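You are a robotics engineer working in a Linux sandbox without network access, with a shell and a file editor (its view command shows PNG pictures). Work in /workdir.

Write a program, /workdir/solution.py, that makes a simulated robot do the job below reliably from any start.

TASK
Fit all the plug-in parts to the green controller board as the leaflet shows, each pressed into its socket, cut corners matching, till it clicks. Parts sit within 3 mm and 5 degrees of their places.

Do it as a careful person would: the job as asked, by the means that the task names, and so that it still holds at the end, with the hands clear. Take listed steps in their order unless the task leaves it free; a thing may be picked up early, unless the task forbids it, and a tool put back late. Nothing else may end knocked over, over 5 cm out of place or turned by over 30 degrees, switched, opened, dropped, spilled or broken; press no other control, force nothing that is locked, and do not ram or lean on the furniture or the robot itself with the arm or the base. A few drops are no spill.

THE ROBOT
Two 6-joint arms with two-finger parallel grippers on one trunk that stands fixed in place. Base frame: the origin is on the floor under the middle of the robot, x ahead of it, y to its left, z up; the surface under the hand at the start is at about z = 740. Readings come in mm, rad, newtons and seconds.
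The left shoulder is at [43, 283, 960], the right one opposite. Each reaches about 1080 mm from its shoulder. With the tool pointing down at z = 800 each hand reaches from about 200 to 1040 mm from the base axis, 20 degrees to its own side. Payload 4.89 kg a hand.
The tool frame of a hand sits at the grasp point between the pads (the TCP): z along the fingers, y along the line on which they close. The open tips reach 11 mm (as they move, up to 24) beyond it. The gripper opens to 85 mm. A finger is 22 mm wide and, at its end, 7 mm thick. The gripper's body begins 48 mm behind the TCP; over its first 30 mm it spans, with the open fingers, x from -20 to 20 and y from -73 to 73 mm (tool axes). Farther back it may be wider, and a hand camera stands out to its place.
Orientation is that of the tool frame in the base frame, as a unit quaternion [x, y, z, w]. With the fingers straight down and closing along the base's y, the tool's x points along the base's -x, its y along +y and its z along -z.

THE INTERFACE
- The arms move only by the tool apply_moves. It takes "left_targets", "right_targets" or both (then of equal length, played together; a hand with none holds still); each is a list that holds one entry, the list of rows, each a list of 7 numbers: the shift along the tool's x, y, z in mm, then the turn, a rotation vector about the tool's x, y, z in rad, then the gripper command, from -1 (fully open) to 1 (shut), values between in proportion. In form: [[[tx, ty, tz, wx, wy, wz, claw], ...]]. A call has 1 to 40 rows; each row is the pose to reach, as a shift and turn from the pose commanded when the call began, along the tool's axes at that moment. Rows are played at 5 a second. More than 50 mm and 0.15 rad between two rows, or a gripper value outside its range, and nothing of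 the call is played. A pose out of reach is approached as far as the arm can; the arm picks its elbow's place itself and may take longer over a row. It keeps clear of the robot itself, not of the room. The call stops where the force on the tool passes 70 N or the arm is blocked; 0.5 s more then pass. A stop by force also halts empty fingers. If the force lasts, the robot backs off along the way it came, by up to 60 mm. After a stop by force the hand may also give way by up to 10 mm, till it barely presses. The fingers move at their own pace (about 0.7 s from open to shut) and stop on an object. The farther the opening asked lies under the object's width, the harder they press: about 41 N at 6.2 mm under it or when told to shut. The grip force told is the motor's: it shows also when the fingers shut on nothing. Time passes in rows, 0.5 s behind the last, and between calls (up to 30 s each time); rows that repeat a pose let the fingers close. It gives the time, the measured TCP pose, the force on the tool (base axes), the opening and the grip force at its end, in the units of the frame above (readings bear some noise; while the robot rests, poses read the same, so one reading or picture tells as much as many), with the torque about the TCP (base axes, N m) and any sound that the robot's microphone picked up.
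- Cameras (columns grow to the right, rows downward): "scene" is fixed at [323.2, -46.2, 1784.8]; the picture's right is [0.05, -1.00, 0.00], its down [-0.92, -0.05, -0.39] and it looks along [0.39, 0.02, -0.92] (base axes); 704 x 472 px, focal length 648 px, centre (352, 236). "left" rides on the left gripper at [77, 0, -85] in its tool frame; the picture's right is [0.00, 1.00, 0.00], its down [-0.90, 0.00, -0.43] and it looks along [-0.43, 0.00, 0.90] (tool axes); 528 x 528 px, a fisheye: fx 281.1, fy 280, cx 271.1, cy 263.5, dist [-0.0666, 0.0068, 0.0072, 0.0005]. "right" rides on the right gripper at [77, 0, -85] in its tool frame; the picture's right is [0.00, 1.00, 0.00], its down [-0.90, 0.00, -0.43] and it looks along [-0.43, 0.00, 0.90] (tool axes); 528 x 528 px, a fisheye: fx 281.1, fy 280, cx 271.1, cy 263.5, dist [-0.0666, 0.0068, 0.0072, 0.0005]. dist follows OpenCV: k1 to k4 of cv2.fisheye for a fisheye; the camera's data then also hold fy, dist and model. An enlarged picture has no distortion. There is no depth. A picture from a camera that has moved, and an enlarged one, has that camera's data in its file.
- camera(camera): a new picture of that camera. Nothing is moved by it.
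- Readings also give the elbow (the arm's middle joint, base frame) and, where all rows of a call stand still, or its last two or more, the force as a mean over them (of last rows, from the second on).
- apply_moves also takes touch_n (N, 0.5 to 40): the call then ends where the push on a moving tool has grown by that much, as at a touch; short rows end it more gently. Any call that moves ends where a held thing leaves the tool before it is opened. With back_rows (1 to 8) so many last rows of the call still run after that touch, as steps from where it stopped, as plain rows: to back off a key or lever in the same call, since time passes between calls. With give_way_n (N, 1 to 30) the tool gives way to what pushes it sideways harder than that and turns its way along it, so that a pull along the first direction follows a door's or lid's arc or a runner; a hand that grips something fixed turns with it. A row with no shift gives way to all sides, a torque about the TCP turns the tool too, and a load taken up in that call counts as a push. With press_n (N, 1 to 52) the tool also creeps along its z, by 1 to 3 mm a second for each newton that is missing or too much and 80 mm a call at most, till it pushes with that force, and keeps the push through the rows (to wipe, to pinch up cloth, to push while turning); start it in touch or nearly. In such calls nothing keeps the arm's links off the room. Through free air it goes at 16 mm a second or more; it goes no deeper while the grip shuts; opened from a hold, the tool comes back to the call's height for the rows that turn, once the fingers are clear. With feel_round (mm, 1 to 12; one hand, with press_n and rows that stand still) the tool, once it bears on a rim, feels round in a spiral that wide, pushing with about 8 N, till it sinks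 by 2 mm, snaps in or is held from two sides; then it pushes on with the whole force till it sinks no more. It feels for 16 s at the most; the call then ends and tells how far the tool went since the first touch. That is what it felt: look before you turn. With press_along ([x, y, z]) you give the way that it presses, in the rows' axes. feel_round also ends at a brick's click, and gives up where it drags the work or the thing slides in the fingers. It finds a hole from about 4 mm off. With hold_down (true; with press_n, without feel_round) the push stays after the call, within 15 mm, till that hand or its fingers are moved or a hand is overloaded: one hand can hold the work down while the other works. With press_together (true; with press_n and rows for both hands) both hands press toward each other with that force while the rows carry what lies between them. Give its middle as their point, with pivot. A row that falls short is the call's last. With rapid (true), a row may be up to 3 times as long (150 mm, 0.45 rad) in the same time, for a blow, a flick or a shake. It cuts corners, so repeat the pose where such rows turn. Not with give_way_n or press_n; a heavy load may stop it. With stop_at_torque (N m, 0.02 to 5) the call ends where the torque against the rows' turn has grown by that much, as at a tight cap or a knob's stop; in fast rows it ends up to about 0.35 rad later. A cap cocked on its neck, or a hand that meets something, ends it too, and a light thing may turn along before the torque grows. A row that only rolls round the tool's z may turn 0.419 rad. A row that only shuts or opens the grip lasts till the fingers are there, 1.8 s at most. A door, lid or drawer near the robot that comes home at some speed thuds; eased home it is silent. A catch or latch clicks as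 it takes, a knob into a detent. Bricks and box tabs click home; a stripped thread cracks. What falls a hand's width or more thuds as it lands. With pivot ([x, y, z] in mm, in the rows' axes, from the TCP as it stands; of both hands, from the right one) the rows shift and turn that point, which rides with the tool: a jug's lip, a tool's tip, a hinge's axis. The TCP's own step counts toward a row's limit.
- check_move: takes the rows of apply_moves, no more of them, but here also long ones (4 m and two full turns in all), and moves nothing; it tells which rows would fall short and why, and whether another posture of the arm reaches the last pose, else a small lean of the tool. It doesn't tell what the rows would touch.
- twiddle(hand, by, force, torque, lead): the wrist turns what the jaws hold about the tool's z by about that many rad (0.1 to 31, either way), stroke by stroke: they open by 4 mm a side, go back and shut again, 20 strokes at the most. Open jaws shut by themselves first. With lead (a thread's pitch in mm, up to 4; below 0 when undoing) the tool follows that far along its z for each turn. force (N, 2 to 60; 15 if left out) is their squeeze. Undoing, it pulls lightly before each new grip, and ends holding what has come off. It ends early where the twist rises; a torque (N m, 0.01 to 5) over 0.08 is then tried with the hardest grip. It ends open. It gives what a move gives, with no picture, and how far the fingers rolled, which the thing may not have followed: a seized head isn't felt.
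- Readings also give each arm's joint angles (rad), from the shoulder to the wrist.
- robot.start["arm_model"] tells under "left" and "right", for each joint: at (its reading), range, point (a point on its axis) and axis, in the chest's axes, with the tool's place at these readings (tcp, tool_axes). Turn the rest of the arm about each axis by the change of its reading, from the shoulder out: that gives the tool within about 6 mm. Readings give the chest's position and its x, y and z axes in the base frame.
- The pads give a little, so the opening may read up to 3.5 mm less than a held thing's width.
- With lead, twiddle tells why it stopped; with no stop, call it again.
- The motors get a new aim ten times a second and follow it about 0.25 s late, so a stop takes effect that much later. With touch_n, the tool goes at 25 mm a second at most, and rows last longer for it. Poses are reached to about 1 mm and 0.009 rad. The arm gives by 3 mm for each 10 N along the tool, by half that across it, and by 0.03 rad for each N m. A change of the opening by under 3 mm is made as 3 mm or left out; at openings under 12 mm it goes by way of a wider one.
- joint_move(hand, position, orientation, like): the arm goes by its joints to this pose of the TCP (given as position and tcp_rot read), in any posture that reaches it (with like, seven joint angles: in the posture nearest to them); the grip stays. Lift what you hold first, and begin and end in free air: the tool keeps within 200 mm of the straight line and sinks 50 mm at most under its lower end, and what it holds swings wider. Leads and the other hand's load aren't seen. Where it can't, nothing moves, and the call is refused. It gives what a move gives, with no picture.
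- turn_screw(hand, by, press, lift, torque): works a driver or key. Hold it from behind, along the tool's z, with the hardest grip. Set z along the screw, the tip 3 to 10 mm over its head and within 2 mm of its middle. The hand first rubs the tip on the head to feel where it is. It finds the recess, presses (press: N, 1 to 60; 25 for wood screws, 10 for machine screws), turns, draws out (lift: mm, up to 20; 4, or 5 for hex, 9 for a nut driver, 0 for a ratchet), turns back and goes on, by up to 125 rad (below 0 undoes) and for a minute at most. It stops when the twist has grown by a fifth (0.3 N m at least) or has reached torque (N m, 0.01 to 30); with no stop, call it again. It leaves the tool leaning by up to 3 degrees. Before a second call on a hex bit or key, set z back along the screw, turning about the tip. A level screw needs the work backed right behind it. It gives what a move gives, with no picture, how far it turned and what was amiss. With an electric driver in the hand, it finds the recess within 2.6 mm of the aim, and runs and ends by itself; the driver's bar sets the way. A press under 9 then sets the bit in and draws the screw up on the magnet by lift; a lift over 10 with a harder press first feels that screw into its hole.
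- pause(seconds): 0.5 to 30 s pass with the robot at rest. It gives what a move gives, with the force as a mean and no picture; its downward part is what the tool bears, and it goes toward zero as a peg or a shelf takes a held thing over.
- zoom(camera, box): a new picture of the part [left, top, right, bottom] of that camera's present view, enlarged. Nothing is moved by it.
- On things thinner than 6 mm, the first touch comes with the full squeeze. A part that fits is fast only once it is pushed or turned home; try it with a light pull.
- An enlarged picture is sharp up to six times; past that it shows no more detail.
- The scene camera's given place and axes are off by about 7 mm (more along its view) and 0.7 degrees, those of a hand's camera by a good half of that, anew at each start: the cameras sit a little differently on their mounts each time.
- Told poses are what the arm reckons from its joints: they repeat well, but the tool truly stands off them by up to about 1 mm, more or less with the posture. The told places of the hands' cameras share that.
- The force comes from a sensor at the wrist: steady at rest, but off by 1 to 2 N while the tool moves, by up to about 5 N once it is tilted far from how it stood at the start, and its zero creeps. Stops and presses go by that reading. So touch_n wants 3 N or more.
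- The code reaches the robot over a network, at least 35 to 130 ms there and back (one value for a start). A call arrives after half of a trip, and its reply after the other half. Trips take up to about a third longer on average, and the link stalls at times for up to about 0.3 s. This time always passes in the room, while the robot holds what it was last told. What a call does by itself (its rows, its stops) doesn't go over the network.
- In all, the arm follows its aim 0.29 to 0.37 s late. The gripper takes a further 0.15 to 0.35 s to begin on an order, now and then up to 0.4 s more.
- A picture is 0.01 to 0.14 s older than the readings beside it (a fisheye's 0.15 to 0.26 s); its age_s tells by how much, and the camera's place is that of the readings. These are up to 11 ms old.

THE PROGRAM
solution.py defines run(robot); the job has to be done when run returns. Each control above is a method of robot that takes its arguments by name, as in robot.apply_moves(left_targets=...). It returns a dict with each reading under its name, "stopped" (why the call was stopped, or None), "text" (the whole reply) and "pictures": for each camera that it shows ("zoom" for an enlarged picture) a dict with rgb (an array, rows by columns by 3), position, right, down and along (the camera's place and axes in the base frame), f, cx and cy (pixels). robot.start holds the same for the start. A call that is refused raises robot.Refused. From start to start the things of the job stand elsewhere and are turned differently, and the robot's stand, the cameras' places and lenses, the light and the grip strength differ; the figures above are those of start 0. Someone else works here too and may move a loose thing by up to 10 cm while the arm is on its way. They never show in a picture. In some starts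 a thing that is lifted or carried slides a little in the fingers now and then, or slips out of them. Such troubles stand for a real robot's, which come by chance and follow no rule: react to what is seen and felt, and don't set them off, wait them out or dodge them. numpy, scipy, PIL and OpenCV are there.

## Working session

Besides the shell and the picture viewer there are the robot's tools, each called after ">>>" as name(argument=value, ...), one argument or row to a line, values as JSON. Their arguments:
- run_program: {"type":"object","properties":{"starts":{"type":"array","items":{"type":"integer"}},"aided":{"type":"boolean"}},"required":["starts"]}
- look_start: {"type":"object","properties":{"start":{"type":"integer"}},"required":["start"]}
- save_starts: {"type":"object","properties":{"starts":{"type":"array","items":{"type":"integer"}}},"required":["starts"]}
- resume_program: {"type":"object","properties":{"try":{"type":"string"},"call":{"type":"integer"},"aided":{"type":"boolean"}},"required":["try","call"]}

Start 0 reads:
time: 0.0
left_position: [659.7, 209.4, 1064.5]
left_tcp_rot: [0.0, 1.0, 0.0, 0.0]
left_wrist_force: [0.0, 0.0, 0.0]
left_moment: [0.0, 0.0, 0.0]
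left_grip_width: 85.1
left_gripper_force: 0.1
left_joint angles: [0.126, 0.319, 0.0, 1.396, 1.716, 1.571, 0.126]
left_elbow: [192.0, 396.0, 1362.9]
right_position: [651.7, -345.7, 1068.4]
right_tcp_rot: [0.0, 1.0, 0.0, 0.0]
right_wrist_force: [0.0, 0.0, 0.0]
right_moment: [0.0, 0.0, 0.0]
right_grip_width: 85.1
right_gripper_force: 0.0
right_joint angles: [-0.101, 0.223, 0.0, 1.511, 1.735, 1.571, -0.103]
right_elbow: [154.1, -423.1, 1374.1]
chest position: [0.3, -0.0, 959.8]
chest axes: [[1.0, 0.0004, 0.0], [-0.0004, 1.0, 0.0], [0.0, 0.0, 1.0]]
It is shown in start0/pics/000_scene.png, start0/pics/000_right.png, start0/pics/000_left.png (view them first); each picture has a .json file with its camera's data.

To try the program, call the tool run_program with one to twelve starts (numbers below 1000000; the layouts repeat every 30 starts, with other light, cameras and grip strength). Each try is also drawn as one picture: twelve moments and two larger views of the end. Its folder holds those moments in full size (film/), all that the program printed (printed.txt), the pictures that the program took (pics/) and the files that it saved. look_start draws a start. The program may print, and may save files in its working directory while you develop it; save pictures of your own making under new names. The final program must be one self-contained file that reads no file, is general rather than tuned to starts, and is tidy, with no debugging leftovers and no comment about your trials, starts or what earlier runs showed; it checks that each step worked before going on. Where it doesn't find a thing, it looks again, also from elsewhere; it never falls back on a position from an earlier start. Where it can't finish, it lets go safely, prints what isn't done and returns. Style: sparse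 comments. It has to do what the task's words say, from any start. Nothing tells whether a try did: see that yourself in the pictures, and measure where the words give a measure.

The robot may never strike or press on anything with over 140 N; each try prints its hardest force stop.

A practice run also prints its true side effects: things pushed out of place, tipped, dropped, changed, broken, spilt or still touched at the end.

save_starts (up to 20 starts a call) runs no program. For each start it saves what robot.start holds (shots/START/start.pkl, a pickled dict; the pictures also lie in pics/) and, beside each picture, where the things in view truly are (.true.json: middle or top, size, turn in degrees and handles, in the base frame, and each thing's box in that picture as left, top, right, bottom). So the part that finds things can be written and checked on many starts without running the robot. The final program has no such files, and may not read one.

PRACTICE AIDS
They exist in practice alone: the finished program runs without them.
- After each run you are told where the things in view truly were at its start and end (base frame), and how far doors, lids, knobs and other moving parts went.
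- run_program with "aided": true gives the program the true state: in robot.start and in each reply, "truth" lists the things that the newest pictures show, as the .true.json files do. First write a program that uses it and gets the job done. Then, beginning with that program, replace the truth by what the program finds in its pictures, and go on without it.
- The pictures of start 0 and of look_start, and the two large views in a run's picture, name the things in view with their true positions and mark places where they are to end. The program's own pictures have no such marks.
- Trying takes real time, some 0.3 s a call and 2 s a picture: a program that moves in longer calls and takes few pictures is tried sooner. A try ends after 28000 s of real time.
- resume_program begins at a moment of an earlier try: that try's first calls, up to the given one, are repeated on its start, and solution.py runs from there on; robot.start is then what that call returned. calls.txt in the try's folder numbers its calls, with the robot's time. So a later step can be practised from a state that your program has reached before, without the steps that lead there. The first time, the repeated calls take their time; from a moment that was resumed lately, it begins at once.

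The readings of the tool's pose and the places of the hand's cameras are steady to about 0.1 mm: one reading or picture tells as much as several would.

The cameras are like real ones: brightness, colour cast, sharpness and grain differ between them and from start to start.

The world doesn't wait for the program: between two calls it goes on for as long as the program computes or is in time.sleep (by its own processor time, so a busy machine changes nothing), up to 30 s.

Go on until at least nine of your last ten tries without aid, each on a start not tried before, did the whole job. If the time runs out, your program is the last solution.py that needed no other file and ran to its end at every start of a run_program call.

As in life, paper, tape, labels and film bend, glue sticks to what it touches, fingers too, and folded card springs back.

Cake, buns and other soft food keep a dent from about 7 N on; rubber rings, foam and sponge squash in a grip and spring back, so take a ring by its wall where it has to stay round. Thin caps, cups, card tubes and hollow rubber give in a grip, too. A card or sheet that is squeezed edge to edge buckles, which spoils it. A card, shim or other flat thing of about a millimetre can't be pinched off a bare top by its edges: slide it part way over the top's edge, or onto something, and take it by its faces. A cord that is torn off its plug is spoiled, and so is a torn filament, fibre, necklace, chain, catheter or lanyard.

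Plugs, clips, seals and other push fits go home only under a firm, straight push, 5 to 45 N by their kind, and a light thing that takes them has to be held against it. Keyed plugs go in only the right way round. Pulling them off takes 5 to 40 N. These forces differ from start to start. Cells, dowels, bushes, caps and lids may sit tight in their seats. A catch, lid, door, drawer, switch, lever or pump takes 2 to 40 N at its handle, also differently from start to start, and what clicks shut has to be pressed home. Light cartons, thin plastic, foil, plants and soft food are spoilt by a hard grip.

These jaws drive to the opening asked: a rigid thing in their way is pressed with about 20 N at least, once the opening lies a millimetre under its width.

```bash
cd /workdir; ls -laR . | head -50; cat start0/pics/*.json; nproc; free -g; python3 -c "import cv2, scipy, numpy; print(cv2.__version__, scipy.__version__, numpy.__version__)"
```

```text
.:
total 16
drwxr-xr-x  4 agent agent 4096 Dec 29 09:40 .
drwxr-xr-x 22 root  root  4096 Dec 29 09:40 ..
drwxr-xr-x  2 agent agent 4096 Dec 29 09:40 pics
drwxr-xr-x  3 agent agent 4096 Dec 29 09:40 start0

./pics:
total 8
drwxr-xr-x 2 agent agent 4096 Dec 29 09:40 .
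drwxr-xr-x 4 agent agent 4096 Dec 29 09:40 ..

./start0:
total 12
drwxr-xr-x 3 agent agent 4096 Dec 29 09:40 .
drwxr-xr-x 4 agent agent 4096 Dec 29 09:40 ..
drwxr-xr-x 2 agent agent 4096 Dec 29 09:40 pics

./start0/pics:
total 1388
drwxr-xr-x 2 agent agent   4096 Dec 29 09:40 .
drwxr-xr-x 3 agent agent   4096 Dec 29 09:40 ..
-rw-r--r-- 1 agent agent    267 Jan  1  1970 000_left.json
-rw-r--r-- 1 agent agent 449496 Jan  1  1970 000_left.png
-rw-r--r-- 1 agent agent    268 Jan  1  1970 000_right.json
-rw-r--r-- 1 agent agent 424789 Jan  1  1970 000_right.png
-rw-r--r-- 1 agent agent    194 Jan  1  1970 000_scene.json
-rw-r--r-- 1 agent agent 521558 Jan  1  1970 000_scene.png
{"position": [582.8, 208.3, 1148.9], "right": [-0.001, 1.0, -0.0001], "down": [0.9023, 0.001, 0.4311], "along": [0.4311, 0.0004, -0.9023], "f": 281.1, "cx": 271.1, "cy": 263.5, "fy": 280.0, "dist": [-0.0666, 0.0068, 0.0072, 0.0005], "model": "fisheye", "age_s": 0.17}{"position": [574.4, -345.2, 1153.1], "right": [-0.001, 1.0, -0.0002], "down": [0.902, 0.0011, 0.4316], "along": [0.4316, 0.0002, -0.902], "f": 281.1, "cx": 271.1, "cy": 263.5, "fy": 280.0, "dist": [-0.0666, 0.0068, 0.0072, 0.0005], "model": "fisheye", "age_s": 0.193}{"position": [323.2, -46.2, 1784.8], "right": [0.0516, -0.9987, 0.0], "down": [-0.9203, -0.0475, -0.3883], "along": [0.3878, 0.02, -0.9215], "f": 648.4, "cx": 352.0, "cy": 236.0, "age_s": 0.023}2
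               total        used        free      shared  buff/cache   available
Mem:               3           0           3           0           0           3
Swap:              0           0           0
4.12.0 1.16.1 2.3.5
```

View /workdir/start0/pics/000_scene.png

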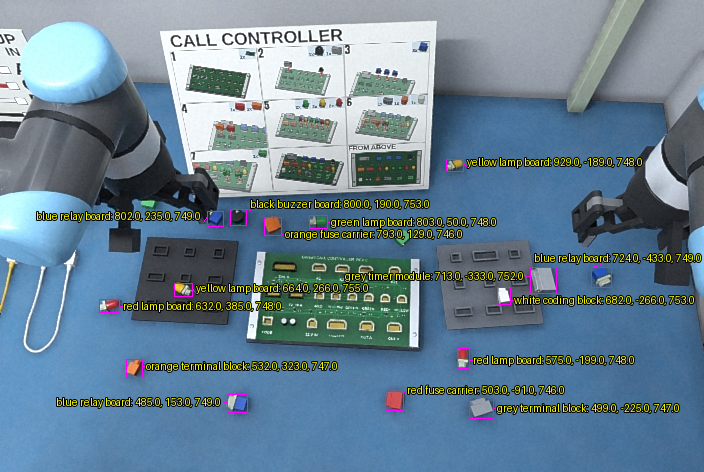

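View /workdir/start0/pics/000_right.png

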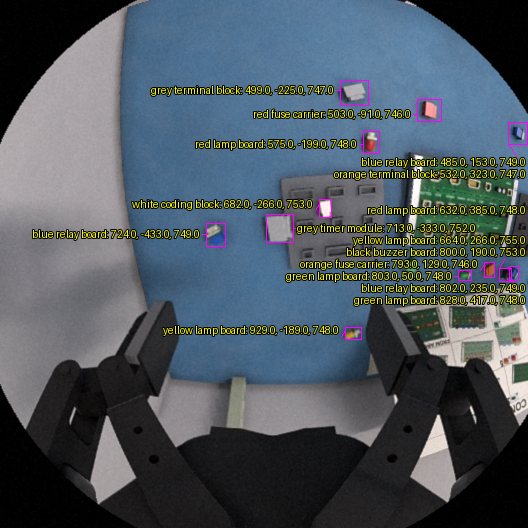

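View /workdir/start0/pics/000_left.png

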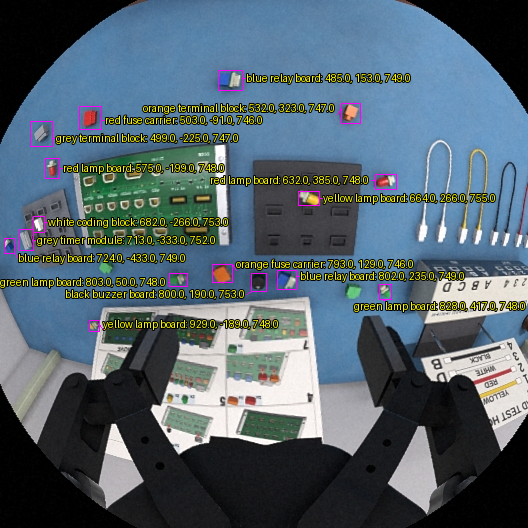

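>>> save_starts(
  starts=[0,1,2,3,4,5,6,7,8,9],
)

```text
shots/0: start.pkl, pics/000_scene.true.json, pics/000_right.true.json, pics/000_left.true.json
shots/1: start.pkl, pics/000_scene.true.json, pics/000_right.true.json, pics/000_left.true.json
shots/2: start.pkl, pics/000_scene.true.json, pics/000_right.true.json, pics/000_left.true.json
shots/3: start.pkl, pics/000_scene.true.json, pics/000_right.true.json, pics/000_left.true.json
shots/4: start.pkl, pics/000_scene.true.json, pics/000_right.true.json, pics/000_left.true.json
shots/5: start.pkl, pics/000_scene.true.json, pics/000_right.true.json, pics/000_left.true.json
shots/6: start.pkl, pics/000_scene.true.json, pics/000_right.true.json, pics/000_left.true.json
shots/7: start.pkl, pics/000_scene.true.json, pics/000_right.true.json, pics/000_left.true.json
shots/8: start.pkl, pics/000_scene.true.json, pics/000_right.true.json, pics/000_left.true.json
shots/9: start.pkl, pics/000_scene.true.json, pics/000_right.true.json, pics/000_left.true.json
```

>>> look_start(
  start=1,
)

```text
time: 0.0
left_position: [554.5, 82.4, 1003.8]
left_tcp_rot: [-0.001, 1.0, 0.0, 0.0]
left_wrist_force: [0.0, 0.0, 0.0]
left_moment: [0.0, 0.0, 0.0]
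left_grip_width: 85.1
left_gripper_force: 0.0
left_joint angles: [0.374, 0.267, 0.0, 1.627, 1.894, 1.571, 0.375]
left_elbow: [162.1, 373.0, 1369.9]
right_position: [592.1, -346.6, 997.1]
right_tcp_rot: [-0.001, 1.0, 0.0, -0.001]
right_wrist_force: [0.0, 0.0, 0.0]
right_moment: [0.0, 0.0, 0.0]
right_grip_width: 85.1
right_gripper_force: 0.1
right_joint angles: [-0.117, 0.129, 0.0, 1.813, 1.941, 1.571, -0.117]
right_elbow: [115.1, -418.8, 1381.0]
chest position: [0.2, -0.0, 959.9]
chest axes: [[1.0, 0.0004, 0.0], [-0.0004, 1.0, 0.0], [0.0, 0.0, 1.0]]
pictures: runs/002_start1/pics/000_scene.png, runs/002_start1/pics/000_right.png, runs/002_start1/pics/000_left.png
```

```bash
cd /workdir; cat shots/0/pics/000_scene.true.json; echo; python3 -c "
import pickle
d=pickle.load(open('shots/0/start.pkl','rb'))
for k,v in d.items():
    if k=='pictures': print(k,{a:{c:(e if c!='rgb' else e.shape) for c,e in b.items()} for a,b in v.items()})
    else: print(k,v)
"
```

```text
{"time_s": 0.0, "things": [{"name": "grey timer module", "centre": [713.0, -333.0, 752.0], "size": [40.0, 15.0, 33.0], "yaw": 10.0, "tilt": 106, "foot_top_z": [740.0, 764.0], "box": [530, 267, 556, 293]}, {"name": "blue relay board", "centre": [724.0, -433.0, 749.0], "size": [25.0, 19.0, 28.0], "yaw": 115.0, "tilt": 96, "foot_top_z": [738.0, 760.0], "box": [591, 267, 611, 287]}, {"name": "blue relay board", "centre": [485.0, 153.0, 749.0], "size": [25.0, 19.0, 28.0], "yaw": -9.0, "tilt": 96, "foot_top_z": [738.0, 760.0], "box": [227, 394, 247, 412]}, {"name": "blue relay board", "centre": [802.0, 235.0, 749.0], "size": [25.0, 19.0, 28.0], "yaw": -24.0, "tilt": 96, "foot_top_z": [738.0, 760.0], "box": [207, 211, 223, 226]}, {"name": "black buzzer board", "centre": [800.0, 190.0, 753.0], "size": [25.0, 24.0, 26.0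], "yaw": -1.0, "tilt": 0, "foot_top_z": [740.0, 766.0], "box": [230, 209, 246, 225]}, {"name": "orange fuse carrier", "centre": [793.0, 129.0, 746.0], "size": [26.0, 12.0, 24.0], "yaw": -155.0, "tilt": 90, "foot_top_z": [740.0, 752.0], "box": [264, 217, 281, 235]}, {"name": "red fuse carrier", "centre": [503.0, -91.0, 746.0], "size": [26.0, 12.0, 24.0], "yaw": -6.0, "tilt": 90, "foot_top_z": [740.0, 752.0], "box": [385, 391, 403, 410]}, {"name": "red lamp board", "centre": [632.0, 385.0, 748.0], "size": [17.0, 16.0, 31.0], "yaw": 22.0, "tilt": 94, "foot_top_z": [739.0, 757.0], "box": [99, 299, 119, 312]}, {"name": "yellow lamp board", "centre": [929.0, -189.0, 748.0], "size": [17.0, 16.0, 31.0], "yaw": 28.0, "tilt": 94, "foot_top_z": [739.0, 757.0], "box": [446, 159, 463, 171]}, {"name": "green lamp board", "centre": [828.0, 417.0, 748.0], "size": [17.0, 16.0, 31.0], "yaw": 129.0, "tilt": 94, "foot_top_z": [739.0, 757.0]}, {"name": "green lamp board", "centre": [803.0, 50.0, 748.0], "size": [17.0, 16.0, 31.0], "yaw": 10.0, "tilt": 94, "foot_top_z": [739.0, 757.0], "box": [309, 215, 327, 228]}, {"name": "red lamp board", "centre": [575.0, -199.0, 748.0], "size": [17.0, 16.0, 31.0], "yaw": 86.0, "tilt": 94, "foot_top_z": [739.0, 757.0], "box": [457, 348, 469, 368]}, {"name": "yellow lamp board", "centre": [664.0, 266.0, 755.0], "size": [17.0, 16.0, 31.0], "yaw": 155.0, "tilt": 94, "foot_top_z": [746.0, 764.0], "box": [174, 283, 192, 296]}, {"name": "white coding block", "centre": [682.0, -266.0, 753.0], "size": [15.0, 13.0, 25.0], "yaw": -79.0, "tilt": 90, "foot_top_z": [747.0, 760.0], "box": [497, 287, 510, 304]}, {"name": "orange terminal block", "centre": [532.0, 323.0, 747.0], "size": [15.0, 15.0, 24.0], "yaw": -109.0, "tilt": 90, "foot_top_z": [740.0, 755.0], "box":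 [126, 359, 142, 377]}, {"name": "grey terminal block", "centre": [499.0, -225.0, 747.0], "size": [30.0, 15.0, 24.0], "yaw": -69.0, "tilt": 90, "foot_top_z": [740.0, 755.0], "box": [469, 397, 493, 418]}]}
stopped None
text time: 0.0
left_position: [659.7, 209.4, 1064.5]
left_tcp_rot: [0.0, 1.0, 0.0, 0.0]
left_wrist_force: [0.0, 0.0, 0.0]
left_moment: [0.0, 0.0, 0.0]
left_grip_width: 85.1
left_gripper_force: 0.1
left_joint angles: [0.126, 0.319, 0.0, 1.396, 1.716, 1.571, 0.126]
left_elbow: [192.0, 396.0, 1362.9]
right_position: [651.7, -345.7, 1068.4]
right_tcp_rot: [0.0, 1.0, 0.0, 0.0]
right_wrist_force: [0.0, 0.0, 0.0]
right_moment: [0.0, 0.0, 0.0]
right_grip_width: 85.1
right_gripper_force: 0.0
right_joint angles: [-0.101, 0.223, 0.0, 1.511, 1.735, 1.571, -0.103]
right_elbow: [154.1, -423.1, 1374.1]
chest position: [0.3, -0.0, 959.8]
chest axes: [[1.0, 0.0004, 0.0], [-0.0004, 1.0, 0.0], [0.0, 0.0, 1.0]]
time 0.0
left_position [659.7, 209.4, 1064.5]
left_tcp_rot [0.0, 1.0, 0.0, 0.0]
left_wrist_force [0.0, 0.0, 0.0]
left_moment [0.0, 0.0, 0.0]
left_grip_width 85.1
left_gripper_force 0.1
left_joint angles [0.126, 0.319, 0.0, 1.396, 1.716, 1.571, 0.126]
left_elbow [192.0, 396.0, 1362.9]
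right_position [651.7, -345.7, 1068.4]
right_tcp_rot [0.0, 1.0, 0.0, 0.0]
right_wrist_force [0.0, 0.0, 0.0]
right_moment [0.0, 0.0, 0.0]
right_grip_width 85.1
right_gripper_force 0.0
right_joint angles [-0.101, 0.223, 0.0, 1.511, 1.735, 1.571, -0.103]
right_elbow [154.1, -423.1, 1374.1]
chest position [0.3, -0.0, 959.8]
chest axes [[1.0, 0.0004, 0.0], [-0.0004, 1.0, 0.0], [0.0, 0.0, 1.0]]
pictures {'scene': {'position': array([ 323.2,  -46.2, 1784.8]), 'right': array([ 0.0516, -0.9987,  0.    ]), 'down': array([-0.9203, -0.0475, -0.3883]), 'along': array([ 0.3878,  0.02  , -0.9215]), 'f': 648.4, 'cx': 352.0, 'cy': 236.0, 'age_s': 0.023, 'rgb': (472, 704, 3)}, 'right': {'position': array([ 574.4, -345.2, 1153.1]), 'right': array([-1.e-03,  1.e+00, -2.e-04]), 'down': array([0.902 , 0.0011, 0.4316]), 'along': array([ 4.316e-01,  2.000e-04, -9.020e-01]), 'f': 281.1, 'cx': 271.1, 'cy': 263.5, 'fy': 280.0, 'dist': array([-0.0666,  0.0068,  0.0072,  0.0005]), 'model': 'fisheye', 'age_s': 0.193, 'rgb': (528, 528, 3)}, 'left': {'position': array([ 582.8,  208.3, 1148.9]), 'right': array([-1.e-03,  1.e+00, -1.e-04]), 'down': array([0.9023, 0.001 , 0.4311]), 'along': array([ 4.311e-01,  4.000e-04, -9.023e-01]), 'f': 281.1, 'cx': 271.1, 'cy': 263.5, 'fy': 280.0, 'dist': array([-0.0666,  0.0068,  0.0072,  0.0005]), 'model': 'fisheye', 'age_s': 0.17, 'rgb': (528, 528, 3)}}
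arm_model {'left': {'at': [0.12584, 0.31992, 0.0, 1.39626, 1.71548, 1.57045, 0.12601], 'range': [[-2.96706, 2.96706], [-1.65806, 1.95477], [0.0, 0.0], [0.03491, 2.86234], [-1.15192, 4.76475], [-2.96706, 2.96706], [-3.05433, 3.05433]], 'point': [[60.0, 420.0, 0.0], [42.7, 283.1, 0.0], [42.7, 283.1, 0.0], [191.7, 396.3, 403.4], [576.5, 347.6, 346.7], [560.6, 221.6, 346.7], [659.7, 209.1, 246.6]], 'axis': [[0.0, 0.0, -1.0], [0.1254, 0.9921, 0.0], [0.0, 0.0, 0.0], [0.1254, 0.9921, 0.0], [-0.1254, -0.9921, 0.0], [0.9921, -0.1254, -0.0005], [0.0006, 0.0003, 1.0]], 'slides': [False, False, False, False, False, False, False], 'tcp': [659.6, 209.0, 104.6], 'tool_axes': [[-1.0, -0.0003, 0.0006], [-0.0003, 1.0, -0.0003], [-0.0006, -0.0003, -1.0]]}, 'right': {'at': [-0.10193, 0.22323, 0.0, 1.51163, 1.73503, 1.57149, -0.1021], 'range': [[-2.96706, 2.96706], [-1.65806, 1.95477], [0.0, 0.0], [0.03491, 2.86234], [-1.15192, 4.76475], [-2.96706, 2.96706], [-3.05433, 3.05433]], 'point': [[60.0, -420.0, 0.0], [74.1, -282.7, 0.0], [74.1, -282.7, 0.0], [154.3, -422.6, 414.5], [539.0, -462.0, 350.4], [552.0, -335.7, 350.4], [651.4, -345.9, 250.5]], 'axis': [[0.0, 0.0, 1.0], [0.1018, 0.9948, 0.0], [0.0, 0.0, 0.0], [0.1018, 0.9948, 0.0], [-0.1018, -0.9948, 0.0], [-0.9948, 0.1018, -0.0002], [0.0002, -0.0006, -1.0]], 'slides': [False, False, False, False, False, False, False], 'tcp': [651.5, -346.0, 108.4], 'tool_axes': [[-1.0, -0.0001, -0.0002], [-0.0001, 1.0, -0.0006], [0.0002, -0.0006, -1.0]]}}
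```

View /workdir/runs/002_start1/pics/000_scene.png

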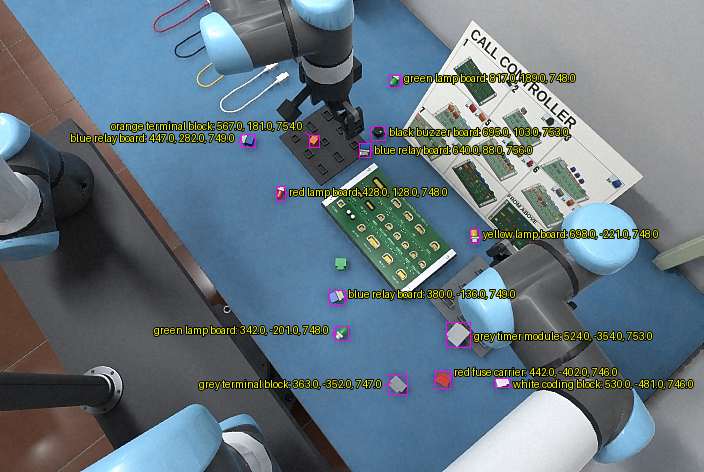

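```bash
cd /workdir; python3 -c "
import pickle,numpy as np,cv2
ims=[]
for s in range(2,10):
    d=pickle.load(open(f'shots/{s}/start.pkl','rb'))
    p=d['pictures']['scene']
    print(s,p['position'],p['along'],p['f'],p['rgb'].shape,d['left_position'],d['right_position'],d['pictures']['left']['f'],d['pictures']['left']['dist'],d['pictures']['left']['cx'], d['chest position'])
    ims.append(p['rgb'][:,:,::-1])
cv2.imwrite('pics/m1.png',np.vstack([np.hstack(ims[i:i+2]) for i in (0,2)]))
cv2.imwrite('pics/m2.png',np.vstack([np.hstack(ims[i:i+2]) for i in (4,6)]))
"
cat > solution.py <<'E'
import numpy as np
def run(robot):
    print(dir(robot))
    for b in ([160,15,440,200],[160,40,300,130],[250,35,350,105],[340,35,440,105],[165,90,265,160],[255,90,355,160],[340,85,440,155],[170,135,270,205],[260,135,360,205],[340,135,440,205],[240,240,430,360],[240,245,340,320],[330,245,430,320],[240,285,340,355],[330,285,430,355],[430,230,560,340]):
        r=robot.zoom(camera='scene',box=b)
        print({k:(v if k!='rgb' else v.shape) for k,v in r['pictures']['zoom'].items()})
    print(r['text'])
    for t in robot.start['truth']: print(t)
E
```

```text
2 [ 122.5  738.4 1292.5] [ 0.4972 -0.7321 -0.4657] 580.1 (472, 704, 3) [664.1, 167.7, 1002.2] [658.6, -384.5, 1084.5] 281.1 [-0.0666  0.0068  0.0072  0.0005] 271.1 [-0.1, -0.2, 960.0]
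3 [ 418.4  -33.2 1819.9] [ 0.2136  0.0248 -0.9766] 514.6 (472, 704, 3) [627.8, 238.2, 1006.8] [549.4, -239.2, 982.6] 281.1 [-0.0666  0.0068  0.0072  0.0005] 271.1 [-0.0, 0.0, 960.1]
4 [ 226.3 -297.1 1763.6] [ 0.251   0.2764 -0.9277] 609.1 (472, 704, 3) [537.5, 159.5, 1011.1] [591.5, -424.1, 1032.3] 281.1 [-0.0666  0.0068  0.0072  0.0005] 271.1 [0.0, -0.0, 959.9]
5 [ 163.5  728.1 1463.7] [ 0.4401 -0.6034 -0.665 ] 648.4 (472, 704, 3) [569.1, 165.8, 1016.6] [623.3, -271.3, 1073.7] 281.1 [-0.0666  0.0068  0.0072  0.0005] 271.1 [-0.0, 0.1, 959.8]
6 [ 254.7  -26.8 1759.8] [ 0.2999  0.0615 -0.952 ] 600.0 (472, 704, 3) [648.0, 320.5, 1048.0] [665.3, -256.4, 1053.5] 281.1 [-0.0666  0.0068  0.0072  0.0005] 271.1 [0.0, -0.1, 960.0]
7 [ 370.4 -274.6 1761.6] [ 0.2037  0.2811 -0.9378] 541.0 (472, 704, 3) [594.2, 206.7, 1023.3] [682.2, -424.6, 1042.4] 281.1 [-0.0666  0.0068  0.0072  0.0005] 271.1 [-0.0, 0.1, 960.1]
8 [ 244.7  160.9 2085.6] [ 0.3269 -0.1431 -0.9342] 648.4 (472, 704, 3) [518.2, 214.4, 1042.4] [632.0, -258.0, 1088.0] 281.1 [-0.0666  0.0068  0.0072  0.0005] 271.1 [-0.1, 0.0, 959.9]
9 [ 248.5 -188.  1709.4] [ 0.3499  0.2465 -0.9038] 510.7 (472, 704, 3) [517.3, 215.6, 1045.1] [733.0, -328.4, 981.1] 281.1 [-0.0666  0.0068  0.0072  0.0005] 271.1 [-0.0, -0.0, 960.0]
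```

View /workdir/pics/m1.png

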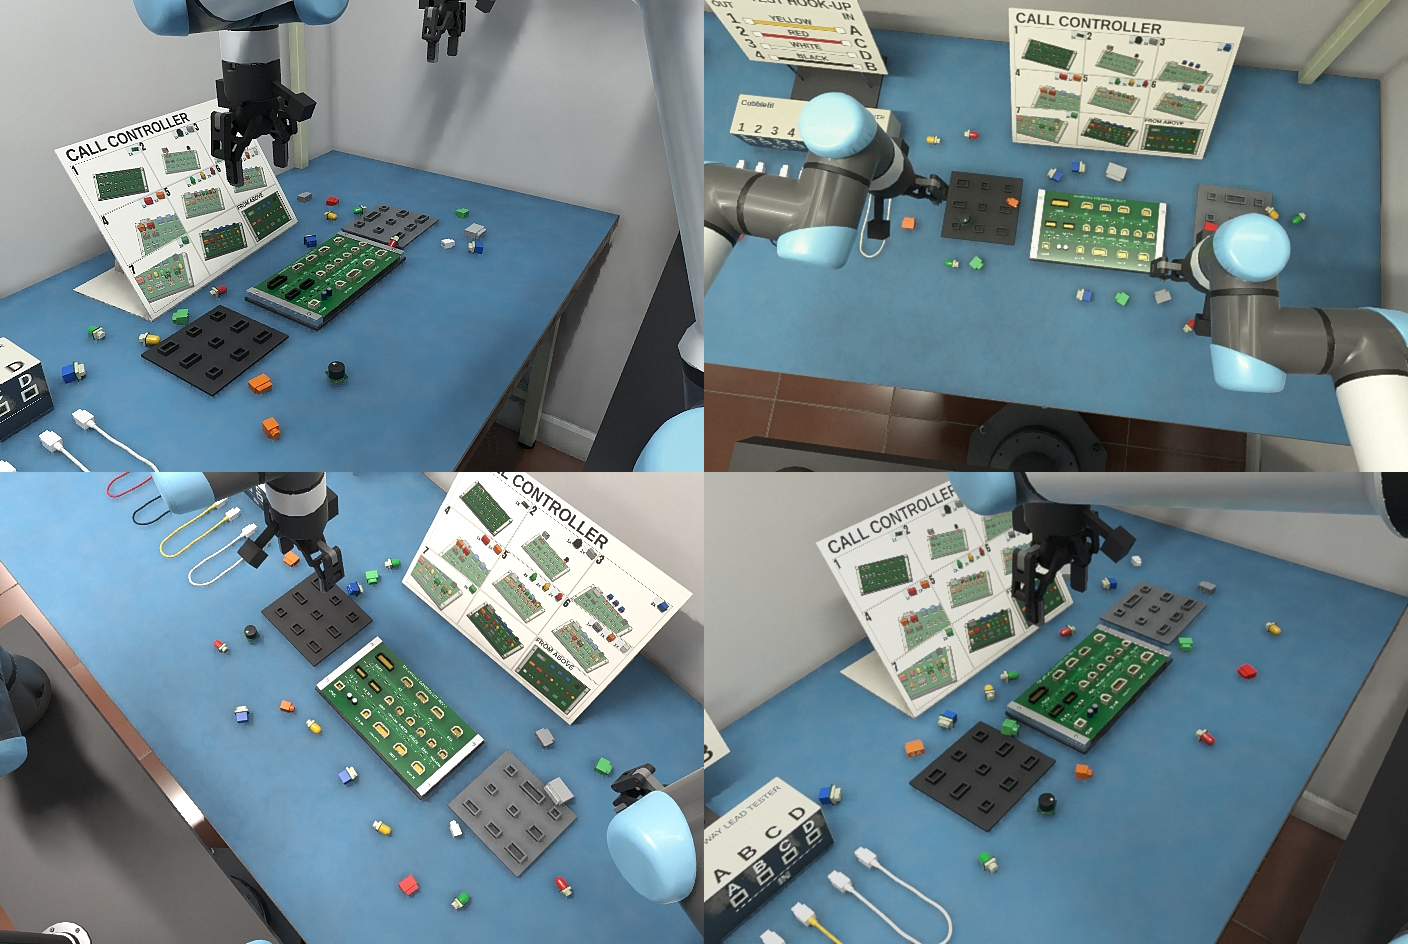

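View /workdir/pics/m2.png

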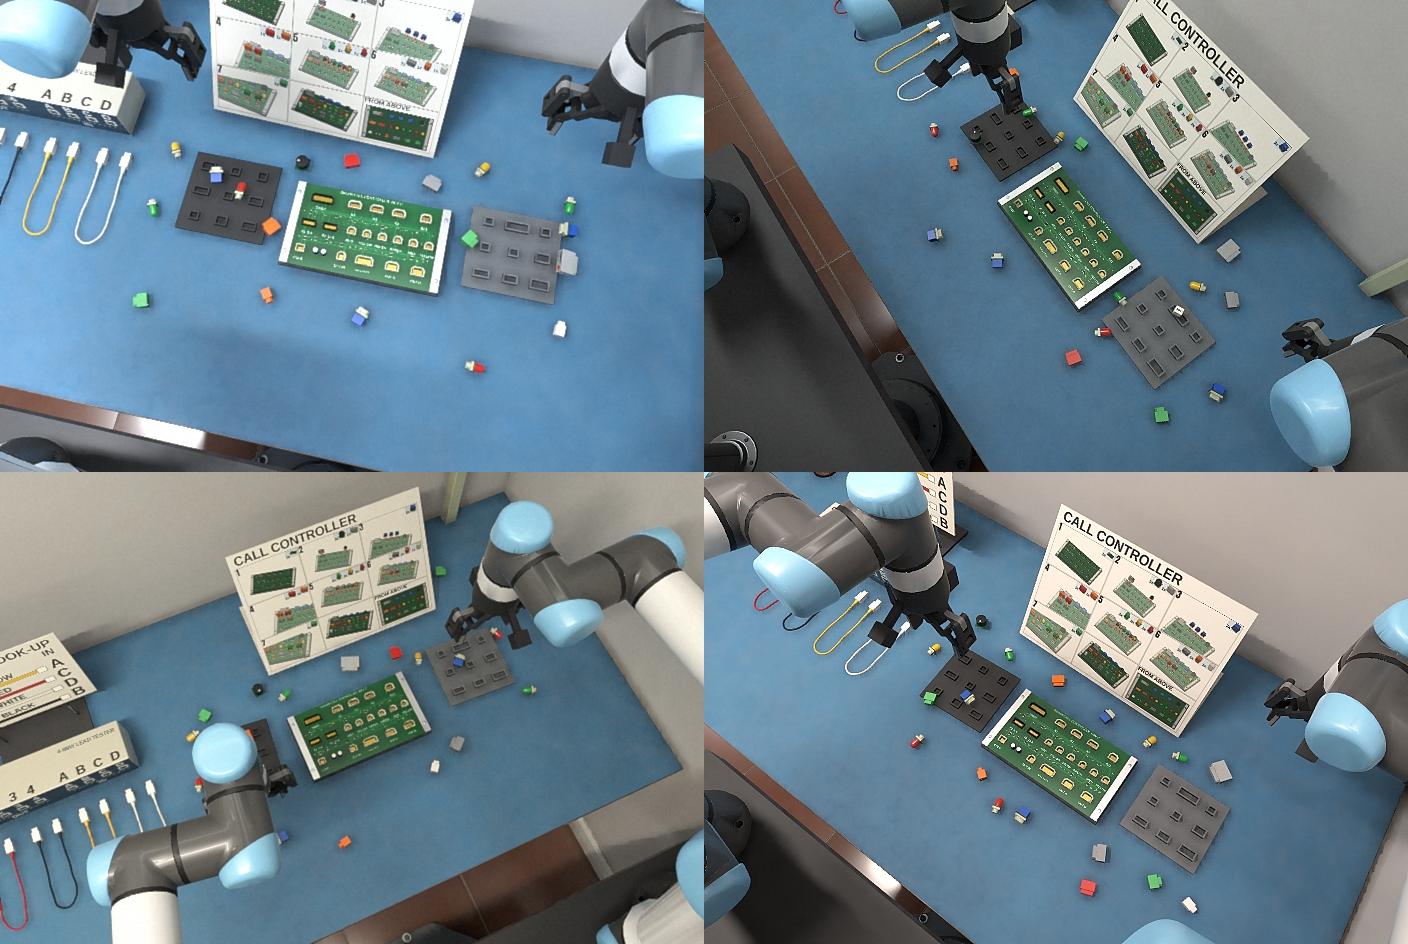

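>>> run_program(
  starts=[0],
  aided=true,
)

```text
start 0: the program ran to its end; ended at 1 s after 16 calls; force stops 0; side effects: none; picture: runs/003_start0/film.png
truly, at the start (base frame, mm): grey timer module middle [713.0, -333.0, 752.0], turned 10.0 degrees; blue relay board middle [724.0, -433.0, 749.0], turned 115.0 degrees; blue relay board middle [485.0, 153.0, 749.0], turned -9.0 degrees; blue relay board middle [802.0, 235.0, 749.0], turned -24.0 degrees; black buzzer board middle [800.0, 190.0, 753.0], turned -1.0 degrees; orange fuse carrier middle [793.0, 129.0, 746.0], turned -155.0 degrees; red fuse carrier middle [503.0, -91.0, 746.0], turned -6.0 degrees; red lamp board middle [632.0, 385.0, 748.0], turned 22.0 degrees; yellow lamp board middle [929.0, -189.0, 748.0], turned 28.0 degrees; green lamp board middle [828.0, 417.0, 748.0], turned 129.0 degrees; green lamp board middle [803.0, 50.0, 748.0], turned 10.0 degrees; red lamp board middle [575.0, -199.0, 748.0], turned 86.0 degrees; yellow lamp board middle [664.0, 266.0, 755.0], turned 155.0 degrees; white coding block middle [682.0, -266.0, 753.0], turned -79.0 degrees; orange terminal block middle [532.0, 323.0, 747.0], turned -109.0 degrees; grey terminal block middle [499.0, -225.0, 747.0], turned -69.0 degrees
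truly, at the end (base frame, mm): grey timer module middle [713.0, -333.0, 752.0], turned 10.0 degrees; blue relay board middle [724.0, -433.0, 749.0], turned 115.0 degrees; blue relay board middle [485.0, 153.0, 749.0], turned -9.0 degrees; blue relay board middle [802.0, 235.0, 749.0], turned -24.0 degrees; black buzzer board middle [800.0, 190.0, 753.0], turned -1.0 degrees; orange fuse carrier middle [793.0, 129.0, 746.0], turned -155.0 degrees; red fuse carrier middle [503.0, -91.0, 746.0], turned -6.0 degrees; red lamp board middle [632.0, 385.0, 748.0], turned 22.0 degrees; yellow lamp board middle [929.0, -189.0, 748.0], turned 28.0 degrees; green lamp board middle [828.0, 417.0, 748.0], turned 129.0 degrees; green lamp board middle [803.0, 50.0, 748.0], turned 10.0 degrees; red lamp board middle [575.0, -199.0, 748.0], turned 86.0 degrees; yellow lamp board middle [664.0, 266.0, 755.0], turned 155.0 degrees; white coding block middle [682.0, -266.0, 753.0], turned -79.0 degrees; orange terminal block middle [532.0, 323.0, 747.0], turned -109.0 degrees; grey terminal block middle [499.0, -225.0, 747.0], turned -69.0 degrees
0.3878,  0.02  , -0.9215]), 'f': 2782.2, 'cx': -261.6, 'cy': 25.7, 'age_s': 0.043, 'rgb': (472, 704, 3)}
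4.29 times; it has an f, cx and cy of its own
{'name': 'grey timer module', 'centre': [713.0, -333.0, 752.0], 'size': [40.0, 15.0, 33.0], 'yaw': 10.0, 'tilt': 106, 'foot_top_z': [740.0, 764.0]}
{'name': 'blue relay board', 'centre': [724.0, -433.0, 749.0], 'size': [25.0, 19.0, 28.0], 'yaw': 115.0, 'tilt': 96, 'foot_top_z': [738.0, 760.0]}
{'name': 'blue relay board', 'centre': [485.0, 153.0, 749.0], 'size': [25.0, 19.0, 28.0], 'yaw': -9.0, 'tilt': 96, 'foot_top_z': [738.0, 760.0]}
{'name': 'blue relay board', 'centre': [802.0, 235.0, 749.0], 'size': [25.0, 19.0, 28.0], 'yaw': -24.0, 'tilt': 96, 'foot_top_z': [738.0, 760.0]}
{'name': 'black buzzer board', 'centre': [800.0, 190.0, 753.0], 'size': [25.0, 24.0, 26.0], 'yaw': -1.0, 'tilt': 0, 'foot_top_z': [740.0, 766.0]}
{'name': 'orange fuse carrier', 'centre': [793.0, 129.0, 746.0], 'size': [26.0, 12.0, 24.0], 'yaw': -155.0, 'tilt': 90, 'foot_top_z': [740.0, 752.0]}
{'name': 'red fuse carrier', 'centre': [503.0, -91.0, 746.0], 'size': [26.0, 12.0, 24.0], 'yaw': -6.0, 'tilt': 90, 'foot_top_z': [740.0, 752.0]}
{'name': 'red lamp board', 'centre': [632.0, 385.0, 748.0], 'size': [17.0, 16.0, 31.0], 'yaw': 22.0, 'tilt': 94, 'foot_top_z': [739.0, 757.0]}
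{'name': 'yellow lamp board', 'centre': [929.0, -189.0, 748.0], 'size': [17.0, 16.0, 31.0], 'yaw': 28.0, 'tilt': 94, 'foot_top_z': [739.0, 757.0]}
{'name': 'green lamp board', 'centre': [828.0, 417.0, 748.0], 'size': [17.0, 16.0, 31.0], 'yaw': 129.0, 'tilt': 94, 'foot_top_z': [739.0, 757.0]}
{'name': 'green lamp board', 'centre': [803.0, 50.0, 748.0], 'size': [17.0, 16.0, 31.0], 'yaw': 10.0, 'tilt': 94, 'foot_top_z': [739.0, 757.0]}
{'name': 'red lamp board', 'centre': [575.0, -199.0, 748.0], 'size': [17.0, 16.0, 31.0], 'yaw': 86.0, 'tilt': 94, 'foot_top_z': [739.0, 757.0]}
{'name': 'yellow lamp board', 'centre': [664.0, 266.0, 755.0], 'size': [17.0, 16.0, 31.0], 'yaw': 155.0, 'tilt': 94, 'foot_top_z': [746.0, 764.0]}
{'name': 'white coding block', 'centre': [682.0, -266.0, 753.0], 'size': [15.0, 13.0, 25.0], 'yaw': -79.0, 'tilt': 90, 'foot_top_z': [747.0, 760.0]}
{'name': 'orange terminal block', 'centre': [532.0, 323.0, 747.0], 'size': [15.0, 15.0, 24.0], 'yaw': -109.0, 'tilt': 90, 'foot_top_z': [740.0, 755.0]}
{'name': 'grey terminal block', 'centre': [499.0, -225.0, 747.0], 'size': [30.0, 15.0, 24.0], 'yaw': -69.0, 'tilt': 90, 'foot_top_z': [740.0, 755.0]}
```

```bash
cd /workdir; ls runs/003_start0 runs/003_start0/pics; head -c 1500 runs/003_start0/printed.txt; python3 -c "
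import cv2,numpy as np,glob
fs=sorted(glob.glob('runs/003_start0/pics/*zoom*.png'))
ims=[cv2.imread(f) for f in fs]
print([i.shape for i in ims])
cv2.imwrite('pics/m1.png',np.vstack([np.hstack(ims[i:i+2]) for i in (0,2)]))
cv2.imwrite('pics/m2.png',np.vstack([np.hstack(ims[i:i+2]) for i in (4,6,8)]))
cv2.imwrite('pics/m3.png',np.vstack([np.hstack(ims[i:i+2]) for i in (11,13)]))
"
```

```text
runs/003_start0:
calls.txt
film
film.png
pics
printed.txt
solution.py

runs/003_start0/pics:
000_left.json
000_left.png
000_right.json
000_right.png
000_scene.json
000_scene.png
001_zoom.json
001_zoom.png
002_zoom.json
002_zoom.png
003_zoom.json
003_zoom.png
004_zoom.json
004_zoom.png
005_zoom.json
005_zoom.png
006_zoom.json
006_zoom.png
007_zoom.json
007_zoom.png
008_zoom.json
008_zoom.png
009_zoom.json
009_zoom.png
010_zoom.json
010_zoom.png
011_zoom.json
011_zoom.png
012_zoom.json
012_zoom.png
013_zoom.json
013_zoom.png
014_zoom.json
014_zoom.png
015_zoom.json
015_zoom.png
016_zoom.json
016_zoom.png
['Refused', '__class__', '__delattr__', '__dict__', '__dir__', '__doc__', '__eq__', '__firstlineno__', '__format__', '__ge__', '__getattr__', '__getattribute__', '__getstate__', '__gt__', '__hash__', '__init__', '__init_subclass__', '__le__', '__lt__', '__module__', '__ne__', '__new__', '__reduce__', '__reduce_ex__', '__repr__', '__setattr__', '__sizeof__', '__static_attributes__', '__str__', '__subclasshook__', '__weakref__', '_answer', '_n', 'start']
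{'position': array([ 323.2,  -46.2, 1784.8]), 'right': array([ 0.0516, -0.9987,  0.    ]), 'down': array([-0.9203, -0.0475, -0.3883]), 'along': array([ 0.3878,  0.02  , -0.9215]), 'f': 1630.3, 'cx': 482.7, 'cy': 559.1, 'age_s': 0.05, 'rgb': (472, 704, 3)}
{'position': array([ 323.2,  -46.2, 1784.8]), 'right': array([ 0.0516, -0.9987,  0.    ]), 'down': array([-0.9203, -0.0475, -0.3883]), 'along': array([ 0.3878,  0.02  , -0.9215]), 'f': 3260.5, 'cx': 965.5, 'cy': 995.3, 'age_s': 0.03, 'rgb': (472, 704, 3)}
{'position': array([ 323.2,  -46.2, 1784.8]), 'right': array([ 0.0516, -0.9987,  0.    ]), 'down': array([-0.9203, -0.0475, -0.3883]), 'along': array([ 0.3878,  0.02  , -0.9215]), 'f': 4372.1, 'cx': 702.6, 'cy': 1355.3, 'age_s': 0.043, 'rgb': (472, 704, 3)}
{'position': array([ 323.2,  -46.2, 1784.8]), 'right': array([ 0.0516, -0.9987,  0.    ]), 'down': array([-0.9203, -0.0475, -0.3883]), 'along': array([ 0.3878,  0.02  , -0.9215]), 'f': 4372.1, 'cx': 95.8, 'cy': 1355.3, 'age_s': 0.046, 'rgb': (472, 704, 3)}
{'position': arr[(472, 704, 3), (472, 704, 3), (472, 704, 3), (472, 704, 3), (472, 704, 3), (472, 704, 3), (472, 704, 3), (472, 704, 3), (472, 704, 3), (472, 704, 3), (472, 704, 3), (472, 704, 3), (472, 704, 3), (472, 704, 3), (472, 704, 3), (472, 704, 3)]
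```

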